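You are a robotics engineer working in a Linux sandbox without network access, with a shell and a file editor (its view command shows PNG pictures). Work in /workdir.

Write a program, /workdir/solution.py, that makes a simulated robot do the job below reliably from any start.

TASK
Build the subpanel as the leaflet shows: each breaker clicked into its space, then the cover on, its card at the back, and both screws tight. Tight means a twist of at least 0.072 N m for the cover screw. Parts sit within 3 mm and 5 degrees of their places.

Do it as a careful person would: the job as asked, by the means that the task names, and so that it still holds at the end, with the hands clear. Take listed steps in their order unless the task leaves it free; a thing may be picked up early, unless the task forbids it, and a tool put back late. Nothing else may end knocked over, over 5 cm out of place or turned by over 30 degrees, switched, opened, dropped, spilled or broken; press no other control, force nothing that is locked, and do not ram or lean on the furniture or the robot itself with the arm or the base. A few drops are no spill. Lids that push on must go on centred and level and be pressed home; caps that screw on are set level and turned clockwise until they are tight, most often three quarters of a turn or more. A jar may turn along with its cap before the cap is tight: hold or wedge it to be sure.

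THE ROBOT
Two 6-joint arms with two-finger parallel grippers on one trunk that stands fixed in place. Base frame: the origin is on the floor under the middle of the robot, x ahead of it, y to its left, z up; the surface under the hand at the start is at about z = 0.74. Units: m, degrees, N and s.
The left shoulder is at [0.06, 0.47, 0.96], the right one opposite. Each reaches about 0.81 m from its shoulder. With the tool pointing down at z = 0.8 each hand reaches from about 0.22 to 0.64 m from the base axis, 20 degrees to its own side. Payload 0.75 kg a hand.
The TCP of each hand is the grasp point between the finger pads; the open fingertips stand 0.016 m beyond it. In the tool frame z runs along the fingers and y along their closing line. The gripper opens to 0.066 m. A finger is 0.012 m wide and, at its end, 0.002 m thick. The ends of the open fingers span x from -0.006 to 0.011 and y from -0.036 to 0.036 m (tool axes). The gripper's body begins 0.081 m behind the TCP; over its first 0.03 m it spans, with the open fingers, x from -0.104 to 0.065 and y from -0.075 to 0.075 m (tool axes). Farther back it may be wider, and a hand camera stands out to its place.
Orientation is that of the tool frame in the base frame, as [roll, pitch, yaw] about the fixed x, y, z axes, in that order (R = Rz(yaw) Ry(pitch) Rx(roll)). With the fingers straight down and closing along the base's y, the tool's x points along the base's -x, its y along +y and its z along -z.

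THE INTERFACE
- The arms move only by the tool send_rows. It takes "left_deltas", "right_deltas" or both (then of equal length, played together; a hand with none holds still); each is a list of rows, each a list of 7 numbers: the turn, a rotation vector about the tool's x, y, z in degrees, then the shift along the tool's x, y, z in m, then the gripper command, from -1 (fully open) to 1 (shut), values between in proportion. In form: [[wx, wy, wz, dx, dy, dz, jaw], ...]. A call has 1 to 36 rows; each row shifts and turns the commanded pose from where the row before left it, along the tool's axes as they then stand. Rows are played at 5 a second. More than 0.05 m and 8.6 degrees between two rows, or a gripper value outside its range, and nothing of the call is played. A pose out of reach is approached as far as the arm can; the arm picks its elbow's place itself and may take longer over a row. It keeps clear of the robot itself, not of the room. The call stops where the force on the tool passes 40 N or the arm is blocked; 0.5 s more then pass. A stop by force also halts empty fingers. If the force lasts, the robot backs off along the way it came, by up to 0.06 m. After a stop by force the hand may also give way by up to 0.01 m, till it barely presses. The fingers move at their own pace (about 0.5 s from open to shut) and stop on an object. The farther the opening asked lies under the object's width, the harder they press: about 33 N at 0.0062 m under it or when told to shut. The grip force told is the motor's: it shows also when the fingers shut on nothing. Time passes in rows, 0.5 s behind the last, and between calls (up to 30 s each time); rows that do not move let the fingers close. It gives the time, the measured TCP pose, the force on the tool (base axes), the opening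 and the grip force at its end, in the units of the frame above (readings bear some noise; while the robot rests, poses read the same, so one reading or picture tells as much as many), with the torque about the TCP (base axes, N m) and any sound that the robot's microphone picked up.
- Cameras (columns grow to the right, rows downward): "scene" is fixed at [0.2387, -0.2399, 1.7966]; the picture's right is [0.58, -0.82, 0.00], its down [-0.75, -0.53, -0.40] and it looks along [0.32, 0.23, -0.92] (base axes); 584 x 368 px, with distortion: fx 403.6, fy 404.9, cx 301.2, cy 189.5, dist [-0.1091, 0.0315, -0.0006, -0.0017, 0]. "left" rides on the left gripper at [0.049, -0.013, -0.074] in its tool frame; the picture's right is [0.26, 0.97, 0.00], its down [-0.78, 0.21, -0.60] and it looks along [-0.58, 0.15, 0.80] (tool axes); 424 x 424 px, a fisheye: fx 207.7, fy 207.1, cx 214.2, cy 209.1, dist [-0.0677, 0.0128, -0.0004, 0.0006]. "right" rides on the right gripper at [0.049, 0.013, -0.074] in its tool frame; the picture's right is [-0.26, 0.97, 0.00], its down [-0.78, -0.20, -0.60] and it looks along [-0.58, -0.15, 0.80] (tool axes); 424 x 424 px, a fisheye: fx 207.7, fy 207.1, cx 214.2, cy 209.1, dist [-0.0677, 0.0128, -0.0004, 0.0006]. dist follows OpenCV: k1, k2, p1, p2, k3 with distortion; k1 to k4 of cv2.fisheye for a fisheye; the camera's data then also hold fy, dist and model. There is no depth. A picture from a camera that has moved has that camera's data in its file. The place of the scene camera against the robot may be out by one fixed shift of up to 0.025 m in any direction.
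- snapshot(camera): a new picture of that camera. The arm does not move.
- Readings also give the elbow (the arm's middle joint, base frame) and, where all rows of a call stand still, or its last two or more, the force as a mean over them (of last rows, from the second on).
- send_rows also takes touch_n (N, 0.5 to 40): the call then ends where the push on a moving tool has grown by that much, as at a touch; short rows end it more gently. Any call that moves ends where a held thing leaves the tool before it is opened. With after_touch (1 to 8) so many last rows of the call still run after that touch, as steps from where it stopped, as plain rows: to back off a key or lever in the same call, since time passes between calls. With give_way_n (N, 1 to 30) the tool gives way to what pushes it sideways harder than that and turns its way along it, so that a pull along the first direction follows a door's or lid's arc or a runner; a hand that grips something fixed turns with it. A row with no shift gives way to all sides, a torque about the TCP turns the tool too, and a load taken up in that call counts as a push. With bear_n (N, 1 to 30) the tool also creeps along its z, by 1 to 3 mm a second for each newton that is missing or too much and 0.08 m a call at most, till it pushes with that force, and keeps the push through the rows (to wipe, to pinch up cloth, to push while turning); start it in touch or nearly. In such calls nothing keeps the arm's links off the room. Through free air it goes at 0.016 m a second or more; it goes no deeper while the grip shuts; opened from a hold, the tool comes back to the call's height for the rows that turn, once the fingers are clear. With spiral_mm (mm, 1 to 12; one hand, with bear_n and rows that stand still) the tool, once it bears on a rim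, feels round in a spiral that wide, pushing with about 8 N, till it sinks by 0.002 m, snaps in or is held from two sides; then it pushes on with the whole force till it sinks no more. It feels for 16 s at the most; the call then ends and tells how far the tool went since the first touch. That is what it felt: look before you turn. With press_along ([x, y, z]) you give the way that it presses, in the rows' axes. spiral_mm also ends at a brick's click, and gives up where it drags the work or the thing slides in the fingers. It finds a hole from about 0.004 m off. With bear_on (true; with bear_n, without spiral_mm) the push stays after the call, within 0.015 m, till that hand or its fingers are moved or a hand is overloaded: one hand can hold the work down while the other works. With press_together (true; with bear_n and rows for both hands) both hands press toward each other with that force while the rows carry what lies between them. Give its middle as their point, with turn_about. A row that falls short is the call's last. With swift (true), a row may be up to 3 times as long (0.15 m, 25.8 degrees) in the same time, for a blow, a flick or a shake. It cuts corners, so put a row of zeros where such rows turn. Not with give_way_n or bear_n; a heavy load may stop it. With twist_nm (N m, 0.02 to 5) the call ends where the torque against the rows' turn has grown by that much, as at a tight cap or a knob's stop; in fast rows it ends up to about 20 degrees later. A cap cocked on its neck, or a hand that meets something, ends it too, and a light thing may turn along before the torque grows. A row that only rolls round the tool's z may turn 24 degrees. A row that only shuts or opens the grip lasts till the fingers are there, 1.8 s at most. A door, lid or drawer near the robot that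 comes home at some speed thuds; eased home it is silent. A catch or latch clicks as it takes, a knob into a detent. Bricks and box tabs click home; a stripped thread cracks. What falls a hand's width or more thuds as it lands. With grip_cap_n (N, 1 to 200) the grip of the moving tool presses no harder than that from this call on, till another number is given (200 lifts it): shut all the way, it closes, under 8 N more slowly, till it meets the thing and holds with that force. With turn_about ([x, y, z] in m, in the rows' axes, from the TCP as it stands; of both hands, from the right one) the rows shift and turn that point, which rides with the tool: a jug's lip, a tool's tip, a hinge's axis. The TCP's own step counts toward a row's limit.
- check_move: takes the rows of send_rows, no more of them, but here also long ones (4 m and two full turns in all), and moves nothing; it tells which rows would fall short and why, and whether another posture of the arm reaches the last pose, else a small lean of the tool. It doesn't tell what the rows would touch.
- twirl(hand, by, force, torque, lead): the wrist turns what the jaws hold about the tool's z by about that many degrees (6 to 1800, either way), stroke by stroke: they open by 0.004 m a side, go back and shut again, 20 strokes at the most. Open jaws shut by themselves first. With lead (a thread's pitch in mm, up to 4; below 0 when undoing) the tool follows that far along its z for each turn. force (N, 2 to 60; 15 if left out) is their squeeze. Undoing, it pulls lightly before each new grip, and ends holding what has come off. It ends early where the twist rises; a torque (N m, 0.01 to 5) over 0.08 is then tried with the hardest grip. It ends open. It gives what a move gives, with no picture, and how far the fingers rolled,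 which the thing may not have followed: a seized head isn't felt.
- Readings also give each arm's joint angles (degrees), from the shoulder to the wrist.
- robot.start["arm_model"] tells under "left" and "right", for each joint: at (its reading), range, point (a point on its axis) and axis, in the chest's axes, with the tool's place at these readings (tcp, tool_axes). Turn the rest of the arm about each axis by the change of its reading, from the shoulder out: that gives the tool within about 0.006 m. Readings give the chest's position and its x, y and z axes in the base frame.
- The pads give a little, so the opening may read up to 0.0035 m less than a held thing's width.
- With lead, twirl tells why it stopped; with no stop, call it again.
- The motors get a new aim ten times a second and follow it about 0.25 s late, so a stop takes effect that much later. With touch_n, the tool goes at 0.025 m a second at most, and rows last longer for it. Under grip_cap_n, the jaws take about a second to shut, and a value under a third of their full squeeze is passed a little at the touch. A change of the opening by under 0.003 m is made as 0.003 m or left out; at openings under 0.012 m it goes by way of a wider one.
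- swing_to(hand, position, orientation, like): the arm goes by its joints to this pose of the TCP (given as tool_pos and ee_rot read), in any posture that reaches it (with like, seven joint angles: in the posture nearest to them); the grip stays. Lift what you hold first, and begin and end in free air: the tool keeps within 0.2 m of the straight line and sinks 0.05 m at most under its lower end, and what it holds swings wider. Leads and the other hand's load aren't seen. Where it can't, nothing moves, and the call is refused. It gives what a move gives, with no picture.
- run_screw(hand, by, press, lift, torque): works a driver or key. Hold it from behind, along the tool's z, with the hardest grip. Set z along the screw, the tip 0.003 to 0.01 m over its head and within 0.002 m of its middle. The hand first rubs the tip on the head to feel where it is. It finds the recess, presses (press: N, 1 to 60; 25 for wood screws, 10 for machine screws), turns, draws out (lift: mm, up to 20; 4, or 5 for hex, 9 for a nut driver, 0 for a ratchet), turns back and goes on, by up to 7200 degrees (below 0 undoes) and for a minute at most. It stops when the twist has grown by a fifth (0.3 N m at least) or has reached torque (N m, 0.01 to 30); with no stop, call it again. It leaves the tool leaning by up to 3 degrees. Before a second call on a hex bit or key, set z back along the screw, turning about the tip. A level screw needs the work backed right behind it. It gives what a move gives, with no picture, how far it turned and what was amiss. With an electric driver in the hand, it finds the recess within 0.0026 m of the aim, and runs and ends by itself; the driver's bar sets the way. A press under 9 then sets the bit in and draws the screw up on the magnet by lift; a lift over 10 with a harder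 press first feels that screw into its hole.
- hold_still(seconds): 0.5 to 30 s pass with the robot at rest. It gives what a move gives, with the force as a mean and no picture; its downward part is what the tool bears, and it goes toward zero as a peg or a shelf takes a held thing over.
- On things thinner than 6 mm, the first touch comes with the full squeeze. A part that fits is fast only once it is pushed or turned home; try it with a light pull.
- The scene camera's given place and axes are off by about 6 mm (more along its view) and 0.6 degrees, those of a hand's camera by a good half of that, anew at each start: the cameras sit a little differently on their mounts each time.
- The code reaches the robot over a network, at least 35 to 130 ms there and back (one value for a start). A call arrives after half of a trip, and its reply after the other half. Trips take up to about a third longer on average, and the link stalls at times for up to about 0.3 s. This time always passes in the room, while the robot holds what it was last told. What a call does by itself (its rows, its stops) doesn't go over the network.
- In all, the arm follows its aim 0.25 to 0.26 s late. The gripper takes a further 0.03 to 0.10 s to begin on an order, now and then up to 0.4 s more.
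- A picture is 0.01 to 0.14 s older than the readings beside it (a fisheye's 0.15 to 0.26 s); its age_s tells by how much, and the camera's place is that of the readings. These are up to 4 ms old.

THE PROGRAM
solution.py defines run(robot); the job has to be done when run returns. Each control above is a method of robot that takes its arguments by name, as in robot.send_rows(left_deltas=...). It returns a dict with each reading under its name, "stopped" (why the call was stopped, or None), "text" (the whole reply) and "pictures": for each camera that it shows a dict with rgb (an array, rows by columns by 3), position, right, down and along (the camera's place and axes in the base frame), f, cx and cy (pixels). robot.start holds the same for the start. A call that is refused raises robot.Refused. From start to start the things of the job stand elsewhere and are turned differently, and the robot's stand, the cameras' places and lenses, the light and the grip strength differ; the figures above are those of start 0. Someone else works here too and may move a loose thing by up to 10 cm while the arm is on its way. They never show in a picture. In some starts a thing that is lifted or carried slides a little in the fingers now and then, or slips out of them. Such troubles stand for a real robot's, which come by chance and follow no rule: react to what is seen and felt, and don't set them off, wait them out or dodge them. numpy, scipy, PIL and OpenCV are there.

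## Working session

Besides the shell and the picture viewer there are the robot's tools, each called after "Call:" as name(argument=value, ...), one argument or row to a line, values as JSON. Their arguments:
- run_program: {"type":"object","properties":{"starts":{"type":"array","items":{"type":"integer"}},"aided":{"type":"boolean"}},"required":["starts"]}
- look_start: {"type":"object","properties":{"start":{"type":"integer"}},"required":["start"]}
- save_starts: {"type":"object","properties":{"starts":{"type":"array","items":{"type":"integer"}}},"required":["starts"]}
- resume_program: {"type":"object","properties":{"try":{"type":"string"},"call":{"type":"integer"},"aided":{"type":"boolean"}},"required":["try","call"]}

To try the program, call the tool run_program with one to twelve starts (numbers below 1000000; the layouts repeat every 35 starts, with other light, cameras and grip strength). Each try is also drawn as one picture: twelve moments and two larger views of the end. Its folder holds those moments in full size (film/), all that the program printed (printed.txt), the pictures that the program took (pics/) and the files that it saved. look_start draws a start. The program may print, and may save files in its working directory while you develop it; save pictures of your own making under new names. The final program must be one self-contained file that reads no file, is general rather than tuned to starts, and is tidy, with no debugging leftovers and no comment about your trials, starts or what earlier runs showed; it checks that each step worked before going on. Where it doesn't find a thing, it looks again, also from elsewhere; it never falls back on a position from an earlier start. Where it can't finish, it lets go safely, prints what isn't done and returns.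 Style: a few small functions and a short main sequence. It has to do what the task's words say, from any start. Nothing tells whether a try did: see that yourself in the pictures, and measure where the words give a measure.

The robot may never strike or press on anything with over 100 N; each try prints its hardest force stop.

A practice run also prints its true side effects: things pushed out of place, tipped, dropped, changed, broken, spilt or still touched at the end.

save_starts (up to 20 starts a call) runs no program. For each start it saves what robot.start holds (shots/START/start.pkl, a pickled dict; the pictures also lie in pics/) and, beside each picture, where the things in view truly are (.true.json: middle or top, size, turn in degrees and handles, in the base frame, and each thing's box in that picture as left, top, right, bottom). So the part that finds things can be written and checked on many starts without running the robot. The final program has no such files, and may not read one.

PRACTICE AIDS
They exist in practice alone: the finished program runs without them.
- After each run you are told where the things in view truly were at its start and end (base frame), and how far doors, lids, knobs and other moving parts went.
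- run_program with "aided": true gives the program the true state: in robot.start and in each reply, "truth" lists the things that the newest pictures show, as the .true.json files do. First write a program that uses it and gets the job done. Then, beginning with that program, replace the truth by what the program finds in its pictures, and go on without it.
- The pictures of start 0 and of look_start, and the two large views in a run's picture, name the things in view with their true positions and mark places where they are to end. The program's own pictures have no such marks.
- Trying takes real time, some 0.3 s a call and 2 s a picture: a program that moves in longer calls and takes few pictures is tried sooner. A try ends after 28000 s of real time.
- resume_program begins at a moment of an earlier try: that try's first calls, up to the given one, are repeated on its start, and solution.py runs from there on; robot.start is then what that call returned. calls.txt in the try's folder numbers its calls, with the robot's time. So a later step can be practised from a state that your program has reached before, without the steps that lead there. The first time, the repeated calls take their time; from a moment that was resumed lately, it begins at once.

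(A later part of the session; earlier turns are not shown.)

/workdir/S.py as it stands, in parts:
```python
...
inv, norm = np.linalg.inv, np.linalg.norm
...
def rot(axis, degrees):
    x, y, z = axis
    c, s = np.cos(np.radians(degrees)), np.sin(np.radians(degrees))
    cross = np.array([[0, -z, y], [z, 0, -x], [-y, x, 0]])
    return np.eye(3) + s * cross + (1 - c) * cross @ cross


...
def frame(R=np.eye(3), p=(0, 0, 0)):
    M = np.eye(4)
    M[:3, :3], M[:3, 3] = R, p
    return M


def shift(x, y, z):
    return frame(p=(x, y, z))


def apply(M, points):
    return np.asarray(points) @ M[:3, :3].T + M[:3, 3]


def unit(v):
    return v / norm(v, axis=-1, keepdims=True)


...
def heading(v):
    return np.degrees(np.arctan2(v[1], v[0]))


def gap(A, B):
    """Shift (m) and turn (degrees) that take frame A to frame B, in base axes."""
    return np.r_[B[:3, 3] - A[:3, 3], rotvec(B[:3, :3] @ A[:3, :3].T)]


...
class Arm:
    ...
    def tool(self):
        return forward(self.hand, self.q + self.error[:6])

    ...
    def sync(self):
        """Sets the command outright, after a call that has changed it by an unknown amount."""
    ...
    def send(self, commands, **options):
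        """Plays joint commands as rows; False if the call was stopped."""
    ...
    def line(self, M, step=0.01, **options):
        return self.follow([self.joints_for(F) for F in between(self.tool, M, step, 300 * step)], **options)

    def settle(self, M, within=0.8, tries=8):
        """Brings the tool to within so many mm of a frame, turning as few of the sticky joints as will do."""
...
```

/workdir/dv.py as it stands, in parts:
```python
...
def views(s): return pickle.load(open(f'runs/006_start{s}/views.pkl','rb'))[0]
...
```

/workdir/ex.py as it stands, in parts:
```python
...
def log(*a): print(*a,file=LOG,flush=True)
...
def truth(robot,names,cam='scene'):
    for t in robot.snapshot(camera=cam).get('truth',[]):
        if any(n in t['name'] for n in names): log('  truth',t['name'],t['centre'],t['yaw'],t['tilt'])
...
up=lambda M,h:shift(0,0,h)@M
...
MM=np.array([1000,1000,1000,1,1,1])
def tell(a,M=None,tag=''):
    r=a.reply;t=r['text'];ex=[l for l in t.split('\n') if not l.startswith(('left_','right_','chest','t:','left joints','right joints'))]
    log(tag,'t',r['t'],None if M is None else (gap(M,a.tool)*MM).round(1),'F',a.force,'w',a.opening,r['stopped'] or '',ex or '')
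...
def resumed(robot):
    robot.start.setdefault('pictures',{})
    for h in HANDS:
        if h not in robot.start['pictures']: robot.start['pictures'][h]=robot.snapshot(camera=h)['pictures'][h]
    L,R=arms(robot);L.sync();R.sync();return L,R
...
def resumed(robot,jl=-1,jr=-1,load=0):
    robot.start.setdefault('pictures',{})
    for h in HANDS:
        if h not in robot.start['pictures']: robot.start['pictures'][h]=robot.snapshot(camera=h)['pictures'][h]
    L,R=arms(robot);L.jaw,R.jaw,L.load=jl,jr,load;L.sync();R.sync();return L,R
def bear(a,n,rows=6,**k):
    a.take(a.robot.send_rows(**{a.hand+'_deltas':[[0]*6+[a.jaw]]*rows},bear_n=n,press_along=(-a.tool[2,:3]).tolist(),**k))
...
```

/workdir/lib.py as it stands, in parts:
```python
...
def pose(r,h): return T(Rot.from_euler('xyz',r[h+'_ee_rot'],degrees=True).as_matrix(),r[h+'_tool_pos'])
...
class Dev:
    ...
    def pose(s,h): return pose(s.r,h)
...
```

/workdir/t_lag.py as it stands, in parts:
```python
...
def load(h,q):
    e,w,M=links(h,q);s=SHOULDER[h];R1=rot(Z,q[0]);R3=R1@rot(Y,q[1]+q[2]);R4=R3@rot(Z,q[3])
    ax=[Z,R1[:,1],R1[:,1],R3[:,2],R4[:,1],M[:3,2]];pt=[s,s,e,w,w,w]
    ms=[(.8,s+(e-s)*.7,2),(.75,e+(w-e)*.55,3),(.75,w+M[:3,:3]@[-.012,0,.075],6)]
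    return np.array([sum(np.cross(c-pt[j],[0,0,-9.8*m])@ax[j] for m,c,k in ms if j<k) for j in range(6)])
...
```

```bash
cd /workdir; cat runs/023_start0/log.txt
```

```text
back q6 -122.1 Tz 0.0 F [-1.7, -2.6, 0.2] w 0.0148 0.0 [0.2927, -0.2189, 0.8325] ([0.29, -0.214, 0.809], -57.0) 
shut q6 -122.7 Tz 0.01 F [-0.6, 0.5, -0.3] w 0.0072 32.9 [0.2927, -0.2182, 0.8324] ([0.29, -0.214, 0.809], -57.0) 
 turn q6 -113.7 Tz 0.07 F [1.0, 1.9, 1.9] w 0.0072 32.7 [0.2927, -0.2183, 0.8324] ([0.29, -0.214, 0.809], -57.0) 
 turn q6 -102.7 Tz -0.02 F [1.7, 1.6, 2.2] w 0.0076 32.9 [0.2929, -0.2184, 0.8324] ([0.29, -0.214, 0.809], -57.0) 
 turn q6 -93.3 Tz 0.09 F [-0.8, -1.0, 0.0] w 0.0072 33.0 [0.2929, -0.2185, 0.8324] ([0.29, -0.214, 0.809], -57.0) 
 turn q6 -83.7 Tz 0.1 F [-1.6, -3.0, 1.1] w 0.0076 32.8 [0.2931, -0.2187, 0.8324] ([0.29, -0.214, 0.809], -57.0) 
 turn q6 -73.2 Tz 0.14 F [-1.2, -2.4, 0.0] w 0.0079 33.0 [0.2932, -0.2188, 0.8325] ([0.29, -0.214, 0.809], -57.0) 
 turn q6 -63.1 Tz 0.03 F [-1.6, -1.8, -0.9] w 0.0076 32.9 [0.293, -0.2187, 0.8325] ([0.29, -0.214, 0.809], -57.0) 
 turn q6 -52.9 Tz -0.01 F [-2.0, -2.1, -0.6] w 0.0072 33.5 [0.2929, -0.2185, 0.8325] ([0.29, -0.214, 0.809], -57.0) 
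 turn q6 -43.3 Tz 0.14 F [-1.1, 0.1, -0.4] w 0.0076 32.6 [0.2928, -0.2184, 0.8325] ([0.29, -0.214, 0.809], -57.0) 
open q6 -43.2 Tz 0.05 F [-0.3, -0.5, -0.5] w 0.0155 0.0 [0.2925, -0.2181, 0.8325] ([0.29, -0.214, 0.809], -57.0) 
back q6 -123.0 Tz 0.04 F [0.5, 1.0, 0.3] w 0.0155 0.2 [0.293, -0.2182, 0.8325] ([0.29, -0.214, 0.809], -57.0) 
shut q6 -122.8 Tz -0.01 F [0.7, 2.6, 3.0] w 0.0072 32.8 [0.293, -0.2184, 0.8325] ([0.29, -0.214, 0.809], -57.0) 
 turn q6 -112.8 Tz 0.02 F [0.6, -0.2, 0.2] w 0.0072 32.9 [0.293, -0.2185, 0.8325] ([0.29, -0.214, 0.809], -57.0) 
 turn q6 -103.4 Tz 0.08 F [-1.0, -1.4, 0.7] w 0.0076 32.9 [0.2931, -0.2186, 0.8325] ([0.29, -0.214, 0.809], -57.0) 
 turn q6 -93.5 Tz 0.11 F [1.3, 0.0, 1.4] w 0.0072 33.6 [0.2933, -0.2189, 0.8324] ([0.29, -0.214, 0.809], -58.0) 
 turn q6 -82.8 Tz 0.07 F [1.8, -0.5, 3.5] w 0.0076 32.9 [0.2935, -0.2192, 0.8322] ([0.29, -0.214, 0.809], -58.0) 
 turn q6 -73.2 Tz 0.07 F [-1.1, -2.4, 2.8] w 0.0076 32.6 [0.2941, -0.2197, 0.8324] ([0.29, -0.214, 0.809], -58.0) 
 turn q6 -63.0 Tz 0.05 F [1.2, -1.6, 5.1] w 0.0068 33.0 [0.2942, -0.2202, 0.8323] ([0.29, -0.214, 0.809], -58.0) 
 turn q6 -53.1 Tz -0.01 F [0.0, -3.3, 7.9] w 0.0065 32.6 [0.2939, -0.221, 0.8322] ([0.29, -0.214, 0.809], -58.0) 
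 turn q6 -42.8 Tz 0.0 F [-0.8, -6.3, 7.0] w 0.0065 32.9 [0.2935, -0.2215, 0.832] ([0.29, -0.214, 0.809], -58.0) 
open q6 -42.5 Tz -0.01 F [1.0, 0.5, 0.7] w 0.0162 0.1 [0.2937, -0.2219, 0.832] ([0.29, -0.214, 0.809], -58.0) 
back q6 -122.7 Tz 0.0 F [0.0, -0.3, 0.3] w 0.0162 0.0 [0.2923, -0.2187, 0.8322] ([0.29, -0.214, 0.809], -58.0) 
shut q6 -122.5 Tz 0.0 F [-1.5, -0.4, 0.0] w 0.0072 32.9 [0.2923, -0.2183, 0.8322] ([0.29, -0.215, 0.809], -58.0) 
 turn q6 -113.5 Tz 0.13 F [-0.9, 0.0, 0.3] w 0.0072 33.0 [0.2924, -0.2182, 0.8322] ([0.29, -0.215, 0.809], -58.0) 
 turn q6 -102.8 Tz -0.01 F [-1.2, -0.4, 0.4] w 0.0076 33.3 [0.2924, -0.2182, 0.8323] ([0.29, -0.215, 0.809], -58.0) 
 turn q6 -93.1 Tz 0.02 F [-1.7, 0.4, -0.1] w 0.0072 33.2 [0.2925, -0.2182, 0.8323] ([0.29, -0.215, 0.809], -58.0) 
 turn q6 -83.4 Tz 0.1 F [0.9, 1.0, 0.6] w 0.0076 33.0 [0.2927, -0.2183, 0.8323] ([0.29, -0.215, 0.809], -58.0) 
 turn q6 -73.2 Tz 0.11 F [1.0, 0.9, 0.7] w 0.0079 32.6 [0.2928, -0.2184, 0.8323] ([0.29, -0.215, 0.809], -58.0) 
 turn q6 -63.7 Tz 0.16 F [-1.0, -0.5, 0.4] w 0.0076 33.2 [0.2928, -0.2184, 0.8323] ([0.29, -0.215, 0.809], -58.0) 
 turn q6 -53.5 Tz 0.06 F [-0.9, -0.5, 0.7] w 0.0072 33.3 [0.2927, -0.2184, 0.8323] ([0.29, -0.215, 0.809], -58.0) 
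 turn q6 -43.3 Tz 0.06 F [-1.7, -1.4, 0.3] w 0.0076 32.8 [0.2928, -0.2184, 0.8323] ([0.29, -0.215, 0.809], -58.0) 
open q6 -43.1 Tz 0.04 F [-0.6, -0.2, 1.0] w 0.0155 0.1 [0.2923, -0.218, 0.8323] ([0.29, -0.215, 0.809], -58.0) 
back q6 -123.1 Tz 0.02 F [0.1, 0.8, 0.4] w 0.0155 0.1 [0.2926, -0.2182, 0.8324] ([0.29, -0.215, 0.809], -58.0) 
shut q6 -122.7 Tz 0.08 F [-2.0, -1.5, 0.0] w 0.0072 32.7 [0.2926, -0.2182, 0.8324] ([0.29, -0.215, 0.809], -58.0) 
 turn q6 -113.3 Tz 0.09 F [0.0, -0.4, 0.3] w 0.0072 32.7 [0.2927, -0.2182, 0.8324] ([0.29, -0.215, 0.809], -58.0) 
 turn q6 -103.3 Tz -0.01 F [0.7, 0.4, 1.8] w 0.0076 33.3 [0.2928, -0.2184, 0.8324] ([0.29, -0.215, 0.809], -58.0) 
 turn q6 -93.9 Tz 0.15 F [-1.9, -1.3, 0.3] w 0.0072 33.5 [0.293, -0.2186, 0.8323] ([0.29, -0.215, 0.809], -58.0) 
 turn q6 -83.7 Tz 0.12 F [-0.8, -1.7, -0.5] w 0.0076 33.3 [0.2934, -0.2191, 0.8323] ([0.29, -0.214, 0.809], -59.0) 
 turn q6 -73.2 Tz -0.02 F [-0.2, -4.1, 9.4] w 0.0076 32.5 [0.2938, -0.22, 0.8324] ([0.29, -0.214, 0.809], -59.0) 
 turn q6 -63.5 Tz 0.1 F [1.7, -1.2, 6.1] w 0.0068 32.8 [0.2938, -0.2204, 0.8323] ([0.29, -0.214, 0.809], -59.0) 
 turn q6 -53.0 Tz -0.02 F [1.2, -1.7, 5.3] w 0.0065 33.4 [0.2936, -0.221, 0.8323] ([0.29, -0.214, 0.809], -59.0) 
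 turn q6 -43.1 Tz 0.01 F [-1.6, -5.4, 5.3] w 0.0065 33.3 [0.2935, -0.2216, 0.8322] ([0.29, -0.214, 0.809], -59.0) 
open q6 -43.0 Tz 0.03 F [1.0, 0.0, 0.7] w 0.0166 0.1 [0.2935, -0.2219, 0.8322] ([0.29, -0.214, 0.809], -59.0) 
```

```bash
cd /workdir
cat > solution.py <<'E'
import sys; sys.path.insert(0,'/workdir')
from ex import *
def run(robot):
    L,R=resumed(robot,-1,1,0)
    M0=shift(-.002,0,0)@R.tool
    for d in ((0,0),(.001,0),(-.001,.001),(.0025,0),(0,-.002),(-.002,.002),(0,.0025),(.002,.002)):
        M=shift(*d,0)@M0;R.line(up(M,.003));R.line(M);R.settle(M,.4);tell(R,M0,'over %s'%(d,));truth(robot,['cover screw'],'right')
        for k in range(3):
            bear(R,5,spiral_mm=4 if gap(M0,R.tool)[2]>-.003 else 2);log('  spiral',R.reply['t'],(gap(M0,R.tool)*MM).round(1),R.force,R.reply['stopped'],[l for l in R.reply['text'].split('\n') if 'first touch' in l]);truth(robot,['cover screw'],'right')
            if gap(M0,R.tool)[2]<-.008: break
        R.sync();R.line(up(R.tool,.017),.003,free=False)
E
```

```text
(no output)
```

Call:
resume_program(
  try="020_start0",
  call=333,
  aided=true,
)

```text
start 0: the program ran to its end; ended at 868 s after 99 calls; force stops 1, the hardest at 150 N; side effects: sub screw2 is still touched; picture: runs/024_start0/film.png
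truly, at the start (base frame, m): panel cover middle [0.714, 0.253, 0.756], turned -107.0 degrees; double breaker middle [0.686, -0.311, 0.765], turned -64.0 degrees; single breaker middle [0.526, 0.136, 0.752], turned 10.0 degrees; single breaker middle [0.524, -0.308, 0.752], turned -4.0 degrees; single breaker middle [0.415, 0.16, 0.752], turned -102.0 degrees; single breaker middle [0.529, -0.392, 0.782], turned -98.0 degrees; single breaker middle [0.532, 0.278, 0.752], turned -2.0 degrees; single breaker middle [0.549, -0.47, 0.752], turned 169.0 degrees; panel screwdriver middle [0.465, -0.1, 0.755], turned -112.0 degrees; subpanel box middle [0.62, -0.1, 0.777], turned -90.0 degrees
truly, at the end (base frame, m): panel cover middle [0.31, -0.162, 0.828], turned -89.0 degrees; double breaker middle [0.686, -0.311, 0.765], turned -64.0 degrees; single breaker middle [0.526, 0.136, 0.752], turned 10.0 degrees; single breaker middle [0.524, -0.308, 0.752], turned -4.0 degrees; single breaker middle [0.415, 0.16, 0.752], turned -102.0 degrees; single breaker middle [0.529, -0.392, 0.782], turned -98.0 degrees; single breaker middle [0.512, 0.257, 0.752], turned -2.0 degrees; single breaker middle [0.549, -0.47, 0.752], turned 169.0 degrees; cover screw middle [0.311, -0.216, 0.841], turned -12.0 degrees; subpanel box middle [0.3, -0.081, 0.777], turned -92.0 degrees; cover screw holder middle [0.65, -0.43, 0.749], turned -90.0 degrees
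```

```bash
cd /workdir; grep -v "holder\|0.743, -0.447" runs/024_start0/log.txt | sed 's/the right tool went since the first touch//; s/stopped in row 6 (right hand)//; s/; the commanded pose is now the measured one//'
```

```text
over (0, 0) t 659.3 [ 0.1 -0.   0.4 -0.4  0.  -0.3] F [ 4.8  1.2 -2.9] w 0.0079  
  truth cover screw [0.294, -0.215, 0.829] -34.0 4
  spiral 672.5 [ -3.3  -2.  -12.5   0.7  -1.6  -0.3] [-0.5 -0.7  3.1] : it sank and bears again, or is held from two sides [': [-0.0064, -0.0039, -0.0108]']
  truth cover screw [0.297, -0.221, 0.823] -9.0 61
over (0.001, 0) t 688.1 [ 1.8  0.5  2.1  0.7 -0.6 -0.5] F [ 4.9  1.8 -3.7] w 0.0079  
  truth cover screw [0.302, -0.219, 0.838] -9.0 60
  spiral 702.6 [ 16.5   4.3 -12.3   1.4  -1.7  -1.1] [-5.6  0.7  5.7] None [': [0.0107, 0.0021, -0.0001]']
  truth cover screw [0.317, -0.215, 0.823] -11.0 61
over (-0.001, 0.001) t 714.7 [-0.7  0.9  0.2 -1.2 -0.6  0.6] F [ 2.2 -0.4 -3. ] w 0.0079  
  truth cover screw [0.299, -0.219, 0.836] -5.0 62
  spiral 734.3 [  2.7   3.3 -12.5  -0.6  -2.    0.1] [-0.7 -0.6  7. ] None [': [-0.0011, 0.0004, -0.0001]']
  truth cover screw [0.303, -0.216, 0.823] -7.0 63
over (0.0025, 0) t 747.4 [ 2.5 -0.1  0.5 -0.4 -0.2 -0.3] F [ 2.1  1.2 -3. ] w 0.0079  
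  truth cover screw [0.302, -0.22, 0.836] -8.0 61
  spiral 767.0 [  7.    3.1 -12.6   0.8  -1.2  -0.4] [-1.8  2.2  8.4] None [': [-0.0002, 0.0013, -0.0002]']
  truth cover screw [0.307, -0.216, 0.823] -10.0 61
over (0, -0.002) t 783.0 [-0.1 -2.2 -0.5  0.2 -0.1 -0.4] F [ 1.4  0.8 -3.1] w 0.0079  
  truth cover screw [0.3, -0.222, 0.835] -9.0 61
  spiral 796.4 [ 11.4   6.5 -12.5   1.3  -1.5  -0.5] [-6.2 -1.5  6.2] None [': [0.0066, 0.0064, -0.0001]']
  truth cover screw [0.311, -0.213, 0.823] -11.0 61
over (-0.002, 0.002) t 808.6 [-2.   2.3  0.2 -1.   0.1  0.4] F [-1.1 -0.4  0.5] w 0.0076  
  truth cover screw [0.297, -0.217, 0.836] -7.0 62
  spiral 825.2 [-10.3   3.1 -12.5  -0.8   0.5   0.2] [-6.  -3.7  6.7] None [': [-0.0073, 0.0009, 0.0]']
  truth cover screw [0.289, -0.216, 0.823] -7.0 62
over (0, 0.0025) t 831.1 [ 0.4  2.5  0.2 -0.  -0.3 -0.2] F [1.7 0.9 2.3] w 0.0076  
  truth cover screw [0.3, -0.217, 0.836] -9.0 62
  spiral 846.8 [-11.   -1.4 -12.8   0.3  -0.1  -2. ] [ 8.1 -2.   9. ] None [': [-0.0108, -0.0031, -0.0001]']
  truth cover screw [0.289, -0.221, 0.823] -11.0 62
over (0.002, 0.002) t 860.2 [ 1.8  2.3  0.4 -0.1 -0.3 -0.1] F [ 1.3  0.7 -3. ] w 0.0076  
  truth cover screw [0.302, -0.217, 0.836] -8.0 62
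  spiral 864.5 [  8.8   4.2 -13.    1.4  -2.8  -0.4] [ 0.4 -0.5  0.3] : the force on the tool passed its limit at 150 N (the readings are from after the stop) [': [0.0025, 0.0011, -0.0007]']
  truth cover screw [0.308, -0.215, 0.823] -11.0 63
```

```bash
cd /workdir
cat > solution.py <<'E'
import sys; sys.path.insert(0,'/workdir')
from ex import *
def run(robot):
    L,R=resumed(robot,-1,1,0)
    W=pickle.load(open('/workdir/runs/020_start0/views.pkl','rb'));v=[v for v in W if v.tag=='over2'][0];G=inv(v.things[0].pose)@v.tool
    cover=[t for t in v.things if t.name=='cover'][0]
    T=frame(frame(rot(Z,heading(v.things[0].pose[:3,0])))[:3,:3],apply(cover.pose,[0,-.122,.0115])+[-.0012,0,0])
    u=unit((T@G)[:3,2]*[1,1,0]);w=np.cross(Z,u);log(u,w)
    def tip(): p=(R.tool@inv(G))[:3,3]-T[:3,3];return (np.array([p@u,p@w,p[2]])*1000).round(1)
    def rest(): R.send([R.command]*3)
    for s in (-5,0,.5,-.5,1,-1,1.5,-1.5,.25,-.25,.75,-.75,2,-2,0,0):
        M=shift(*(u*s/1000))@T@G
        R.line(up(M,.004),.002,free=False);R.line(up(M,.002),.002);rest();R.settle(up(M,.002),.4,4);a=tip()
        R.line(up(M,-.002),.001,free=False);b=tip();f=R.force[2]
        if b[2]<-1.2: R.line(up(M,-.004),.001,free=False)
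        c=tip();f2=R.force[2];q=R.command
        R.send([q+[0,0,0,0,0,d] for d in 4*np.sin(np.radians(np.arange(20,361,20)))]+[q]);d=tip()
        if d[2]<-3: R.line(up(M,-.007),.001,free=False)
        log(s,a,b,f,c,f2,'swept',d,R.force[2],'end',tip(),[(t['centre'],t['tilt']) for t in robot.snapshot(camera='right')['truth'] if t['name']=='cover screw' and t['centre'][0]<.4])
        R.line(up(R.tool,.003-tip()[2]/1000),.002,free=False)
E
```

```text
(no output)
```

Call:
resume_program(
  try="020_start0",
  call=330,
  aided=true,
)

```text
start 0: the program ran to its end; ended at 953 s after 190 calls; force stops 0; side effects: sub screw2 is still touched; picture: runs/025_start0/film.png
truly, at the start (base frame, m): panel cover middle [0.714, 0.253, 0.756], turned -107.0 degrees; double breaker middle [0.686, -0.311, 0.765], turned -64.0 degrees; single breaker middle [0.526, 0.136, 0.752], turned 10.0 degrees; single breaker middle [0.524, -0.308, 0.752], turned -4.0 degrees; single breaker middle [0.415, 0.16, 0.752], turned -102.0 degrees; single breaker middle [0.529, -0.392, 0.782], turned -98.0 degrees; single breaker middle [0.532, 0.278, 0.752], turned -2.0 degrees; single breaker middle [0.549, -0.47, 0.752], turned 169.0 degrees; panel screwdriver middle [0.465, -0.1, 0.755], turned -112.0 degrees; subpanel box middle [0.62, -0.1, 0.777], turned -90.0 degrees
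truly, at the end (base frame, m): panel cover middle [0.301, -0.092, 0.821], turned -93.0 degrees; double breaker middle [0.686, -0.311, 0.765], turned -64.0 degrees; single breaker middle [0.526, 0.136, 0.752], turned 10.0 degrees; single breaker middle [0.524, -0.308, 0.752], turned -4.0 degrees; single breaker middle [0.415, 0.16, 0.752], turned -102.0 degrees; single breaker middle [0.529, -0.392, 0.782], turned -98.0 degrees; single breaker middle [0.512, 0.257, 0.752], turned -2.0 degrees; single breaker middle [0.549, -0.47, 0.752], turned 169.0 degrees; cover screw middle [0.295, -0.214, 0.831], turned -32.0 degrees; subpanel box middle [0.3, -0.091, 0.777], turned -93.0 degrees; cover screw holder middle [0.65, -0.43, 0.749], turned -90.0 degrees
```

```bash
cd /workdir; cat runs/025_start0/log.txt
```

```text
[-0.6797  0.7335 -0.    ] [-0.7335 -0.6797  0.    ]
-5 [-4.2 -0.   1.8] [-4.6 -1.7  0.2] 8.8 [-4.6 -1.7  0.2] 8.8 swept [-5.5 -4.2  0.4] 7.3 end [-5.5 -4.2  0.4] [([0.302, -0.216, 0.827], 3)]
0 [-0.1 -0.2  1.8] [ 0.4  0.7 -1.9] 6.6 [ 0.6  0.  -1.6] 10.7 swept [ 1.  -2.7 -1.9] 7.8 end [ 1.  -2.7 -1.9] [([0.296, -0.213, 0.825], 6)]
0.5 [ 0.1 -0.6  2.7] [ 1.2 -0.2 -1.9] 4.6 [ 1.2 -0.6 -1.9] 11.9 swept [ 1.4  0.2 -6. ] 3.3 end [ 0.2  0.  -8.3] [([0.294, -0.214, 0.819], 10)]
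-0.5 [-0.8  1.2  2. ] [-1.   0.  -1.5] 1.2 [-0.7  0.4 -4.4] 2.7 swept [-0.3  0.6 -6.2] 3.3 end [-0.4  0.1 -7.6] [([0.294, -0.214, 0.819], 10)]
1 [ 0.9 -0.6  2.2] [ 0.4 -0.1 -0.3] 10.6 [ 0.4 -0.1 -0.3] 10.6 swept [ 0.  -1.1 -0.8] 5.9 end [ 0.  -1.1 -0.8] [([0.295, -0.213, 0.827], 11)]
-1 [ 0.3 -0.9  1.9] [-0.8 -0.1 -1. ] 13.5 [-0.8 -0.1 -1. ] 13.5 swept [-0.8  0.3 -4.1] 2.7 end [-0.5  0.  -8.3] [([0.295, -0.214, 0.819], 11)]
1.5 [ 2.2 -0.4  2.9] [ 1.5  0.2 -0.8] 6.4 [ 1.5  0.2 -0.8] 6.4 swept [ 1.1 -0.8 -0.9] 7.6 end [ 1.1 -0.8 -0.9] [([0.294, -0.212, 0.827], 11)]
-1.5 [-2.1  0.9  2.4] [-1.5  0.9 -2.5] 3.7 [-0.7  0.  -5.2] 1.5 swept [-1.  -0.4 -6.7] 2.8 end [-0.7 -0.1 -7.2] [([0.295, -0.214, 0.82], 12)]
0.25 [-0.9  0.3  1.6] [-1.1  0.3 -3.6] 1.2 [-0.4 -0.1 -6.2] 2.7 swept [ 0.1  0.3 -6.9] 2.1 end [-0.   0.4 -8.1] [([0.294, -0.214, 0.82], 10)]
-0.25 [-1.7  0.5  1.4] [-0.3  0.7 -3.1] 2.4 [-0.3  0.6 -5.4] 2.7 swept [-0.2  0.8 -6.5] 1.9 end [-0.   0.5 -8.3] [([0.294, -0.214, 0.819], 10)]
0.75 [0.3 0.1 2.7] [-0.1  1.3 -2.9] 2.3 [ 0.3  0.6 -3.9] 3.8 swept [ 0.3 -0.1 -5.1] 2.8 end [ 0.3  0.2 -7.5] [([0.294, -0.214, 0.82], 8)]
-0.75 [-0.9 -0.8  2.2] [-1.6  0.5 -2.3] 4.0 [-1.5  0.2 -2.4] 5.0 swept [-1.  -2.1 -2.8] 7.6 end [-1.  -2.1 -2.8] [([0.296, -0.213, 0.825], 8)]
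2 [1.6 0.  2.4] [ 0.9 -0.1 -2. ] 1.5 [ 1.4  0.  -3.7] 5.3 swept [ 1.5  0.5 -6.2] 1.3 end [ 1.3  0.3 -7.5] [([0.294, -0.213, 0.82], 5)]
-2 [-2.5  0.1  2.5] [-1.6  0.3 -2.7] 4.6 [-1.5  0.2 -2.7] 7.2 swept [-0.9 -0.7 -2.6] 7.4 end [-0.9 -0.7 -2.6] [([0.296, -0.215, 0.825], 6)]
0 [0.9 0.4 2.3] [-0.3  1.2 -2.7] 3.1 [ 0.8 -0.2 -5.2] 1.8 swept [ 1.1 -0.5 -6.2] 3.7 end [ 1.3  0.3 -7.5] [([0.294, -0.214, 0.82], 6)]
0 [-0.   1.1  0.2] [ 0.5  1.3 -3. ] 2.2 [ 0.5 -0.2 -4.6] 2.7 swept [ 0.2 -0.6 -5.7] 2.7 end [ 0.5  0.2 -8.1] [([0.294, -0.214, 0.82], 8)]
```

```bash
cd /workdir && ls && wc -l src/*.py *.py
```

```text
S.py
__pycache__
build.py
dims.py
dv.py
errfit.py
errfit2.py
ex.py
layouts.py
lib.py
log.txt
mont.py
pics
runs
sfm.py
shots
solution.py
src
start0
sv.py
t1.py
t2.py
t_cal.py
t_lag.py
up.py
v
zv.py
   169 src/a_geom.py
   132 src/b_arm.py
   113 src/c_calib.py
   143 src/d_shapes.py
    83 src/e_fit.py
   119 src/g_plan.py
   759 S.py
     3 build.py
    39 dims.py
    58 dv.py
    58 errfit.py
    22 errfit2.py
    68 ex.py
    21 layouts.py
    95 lib.py
    11 mont.py
    83 sfm.py
    20 solution.py
    12 sv.py
    10 t1.py
     6 t2.py
    26 t_cal.py
    27 t_lag.py
     6 up.py
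    10 zv.py
  2093 total
```

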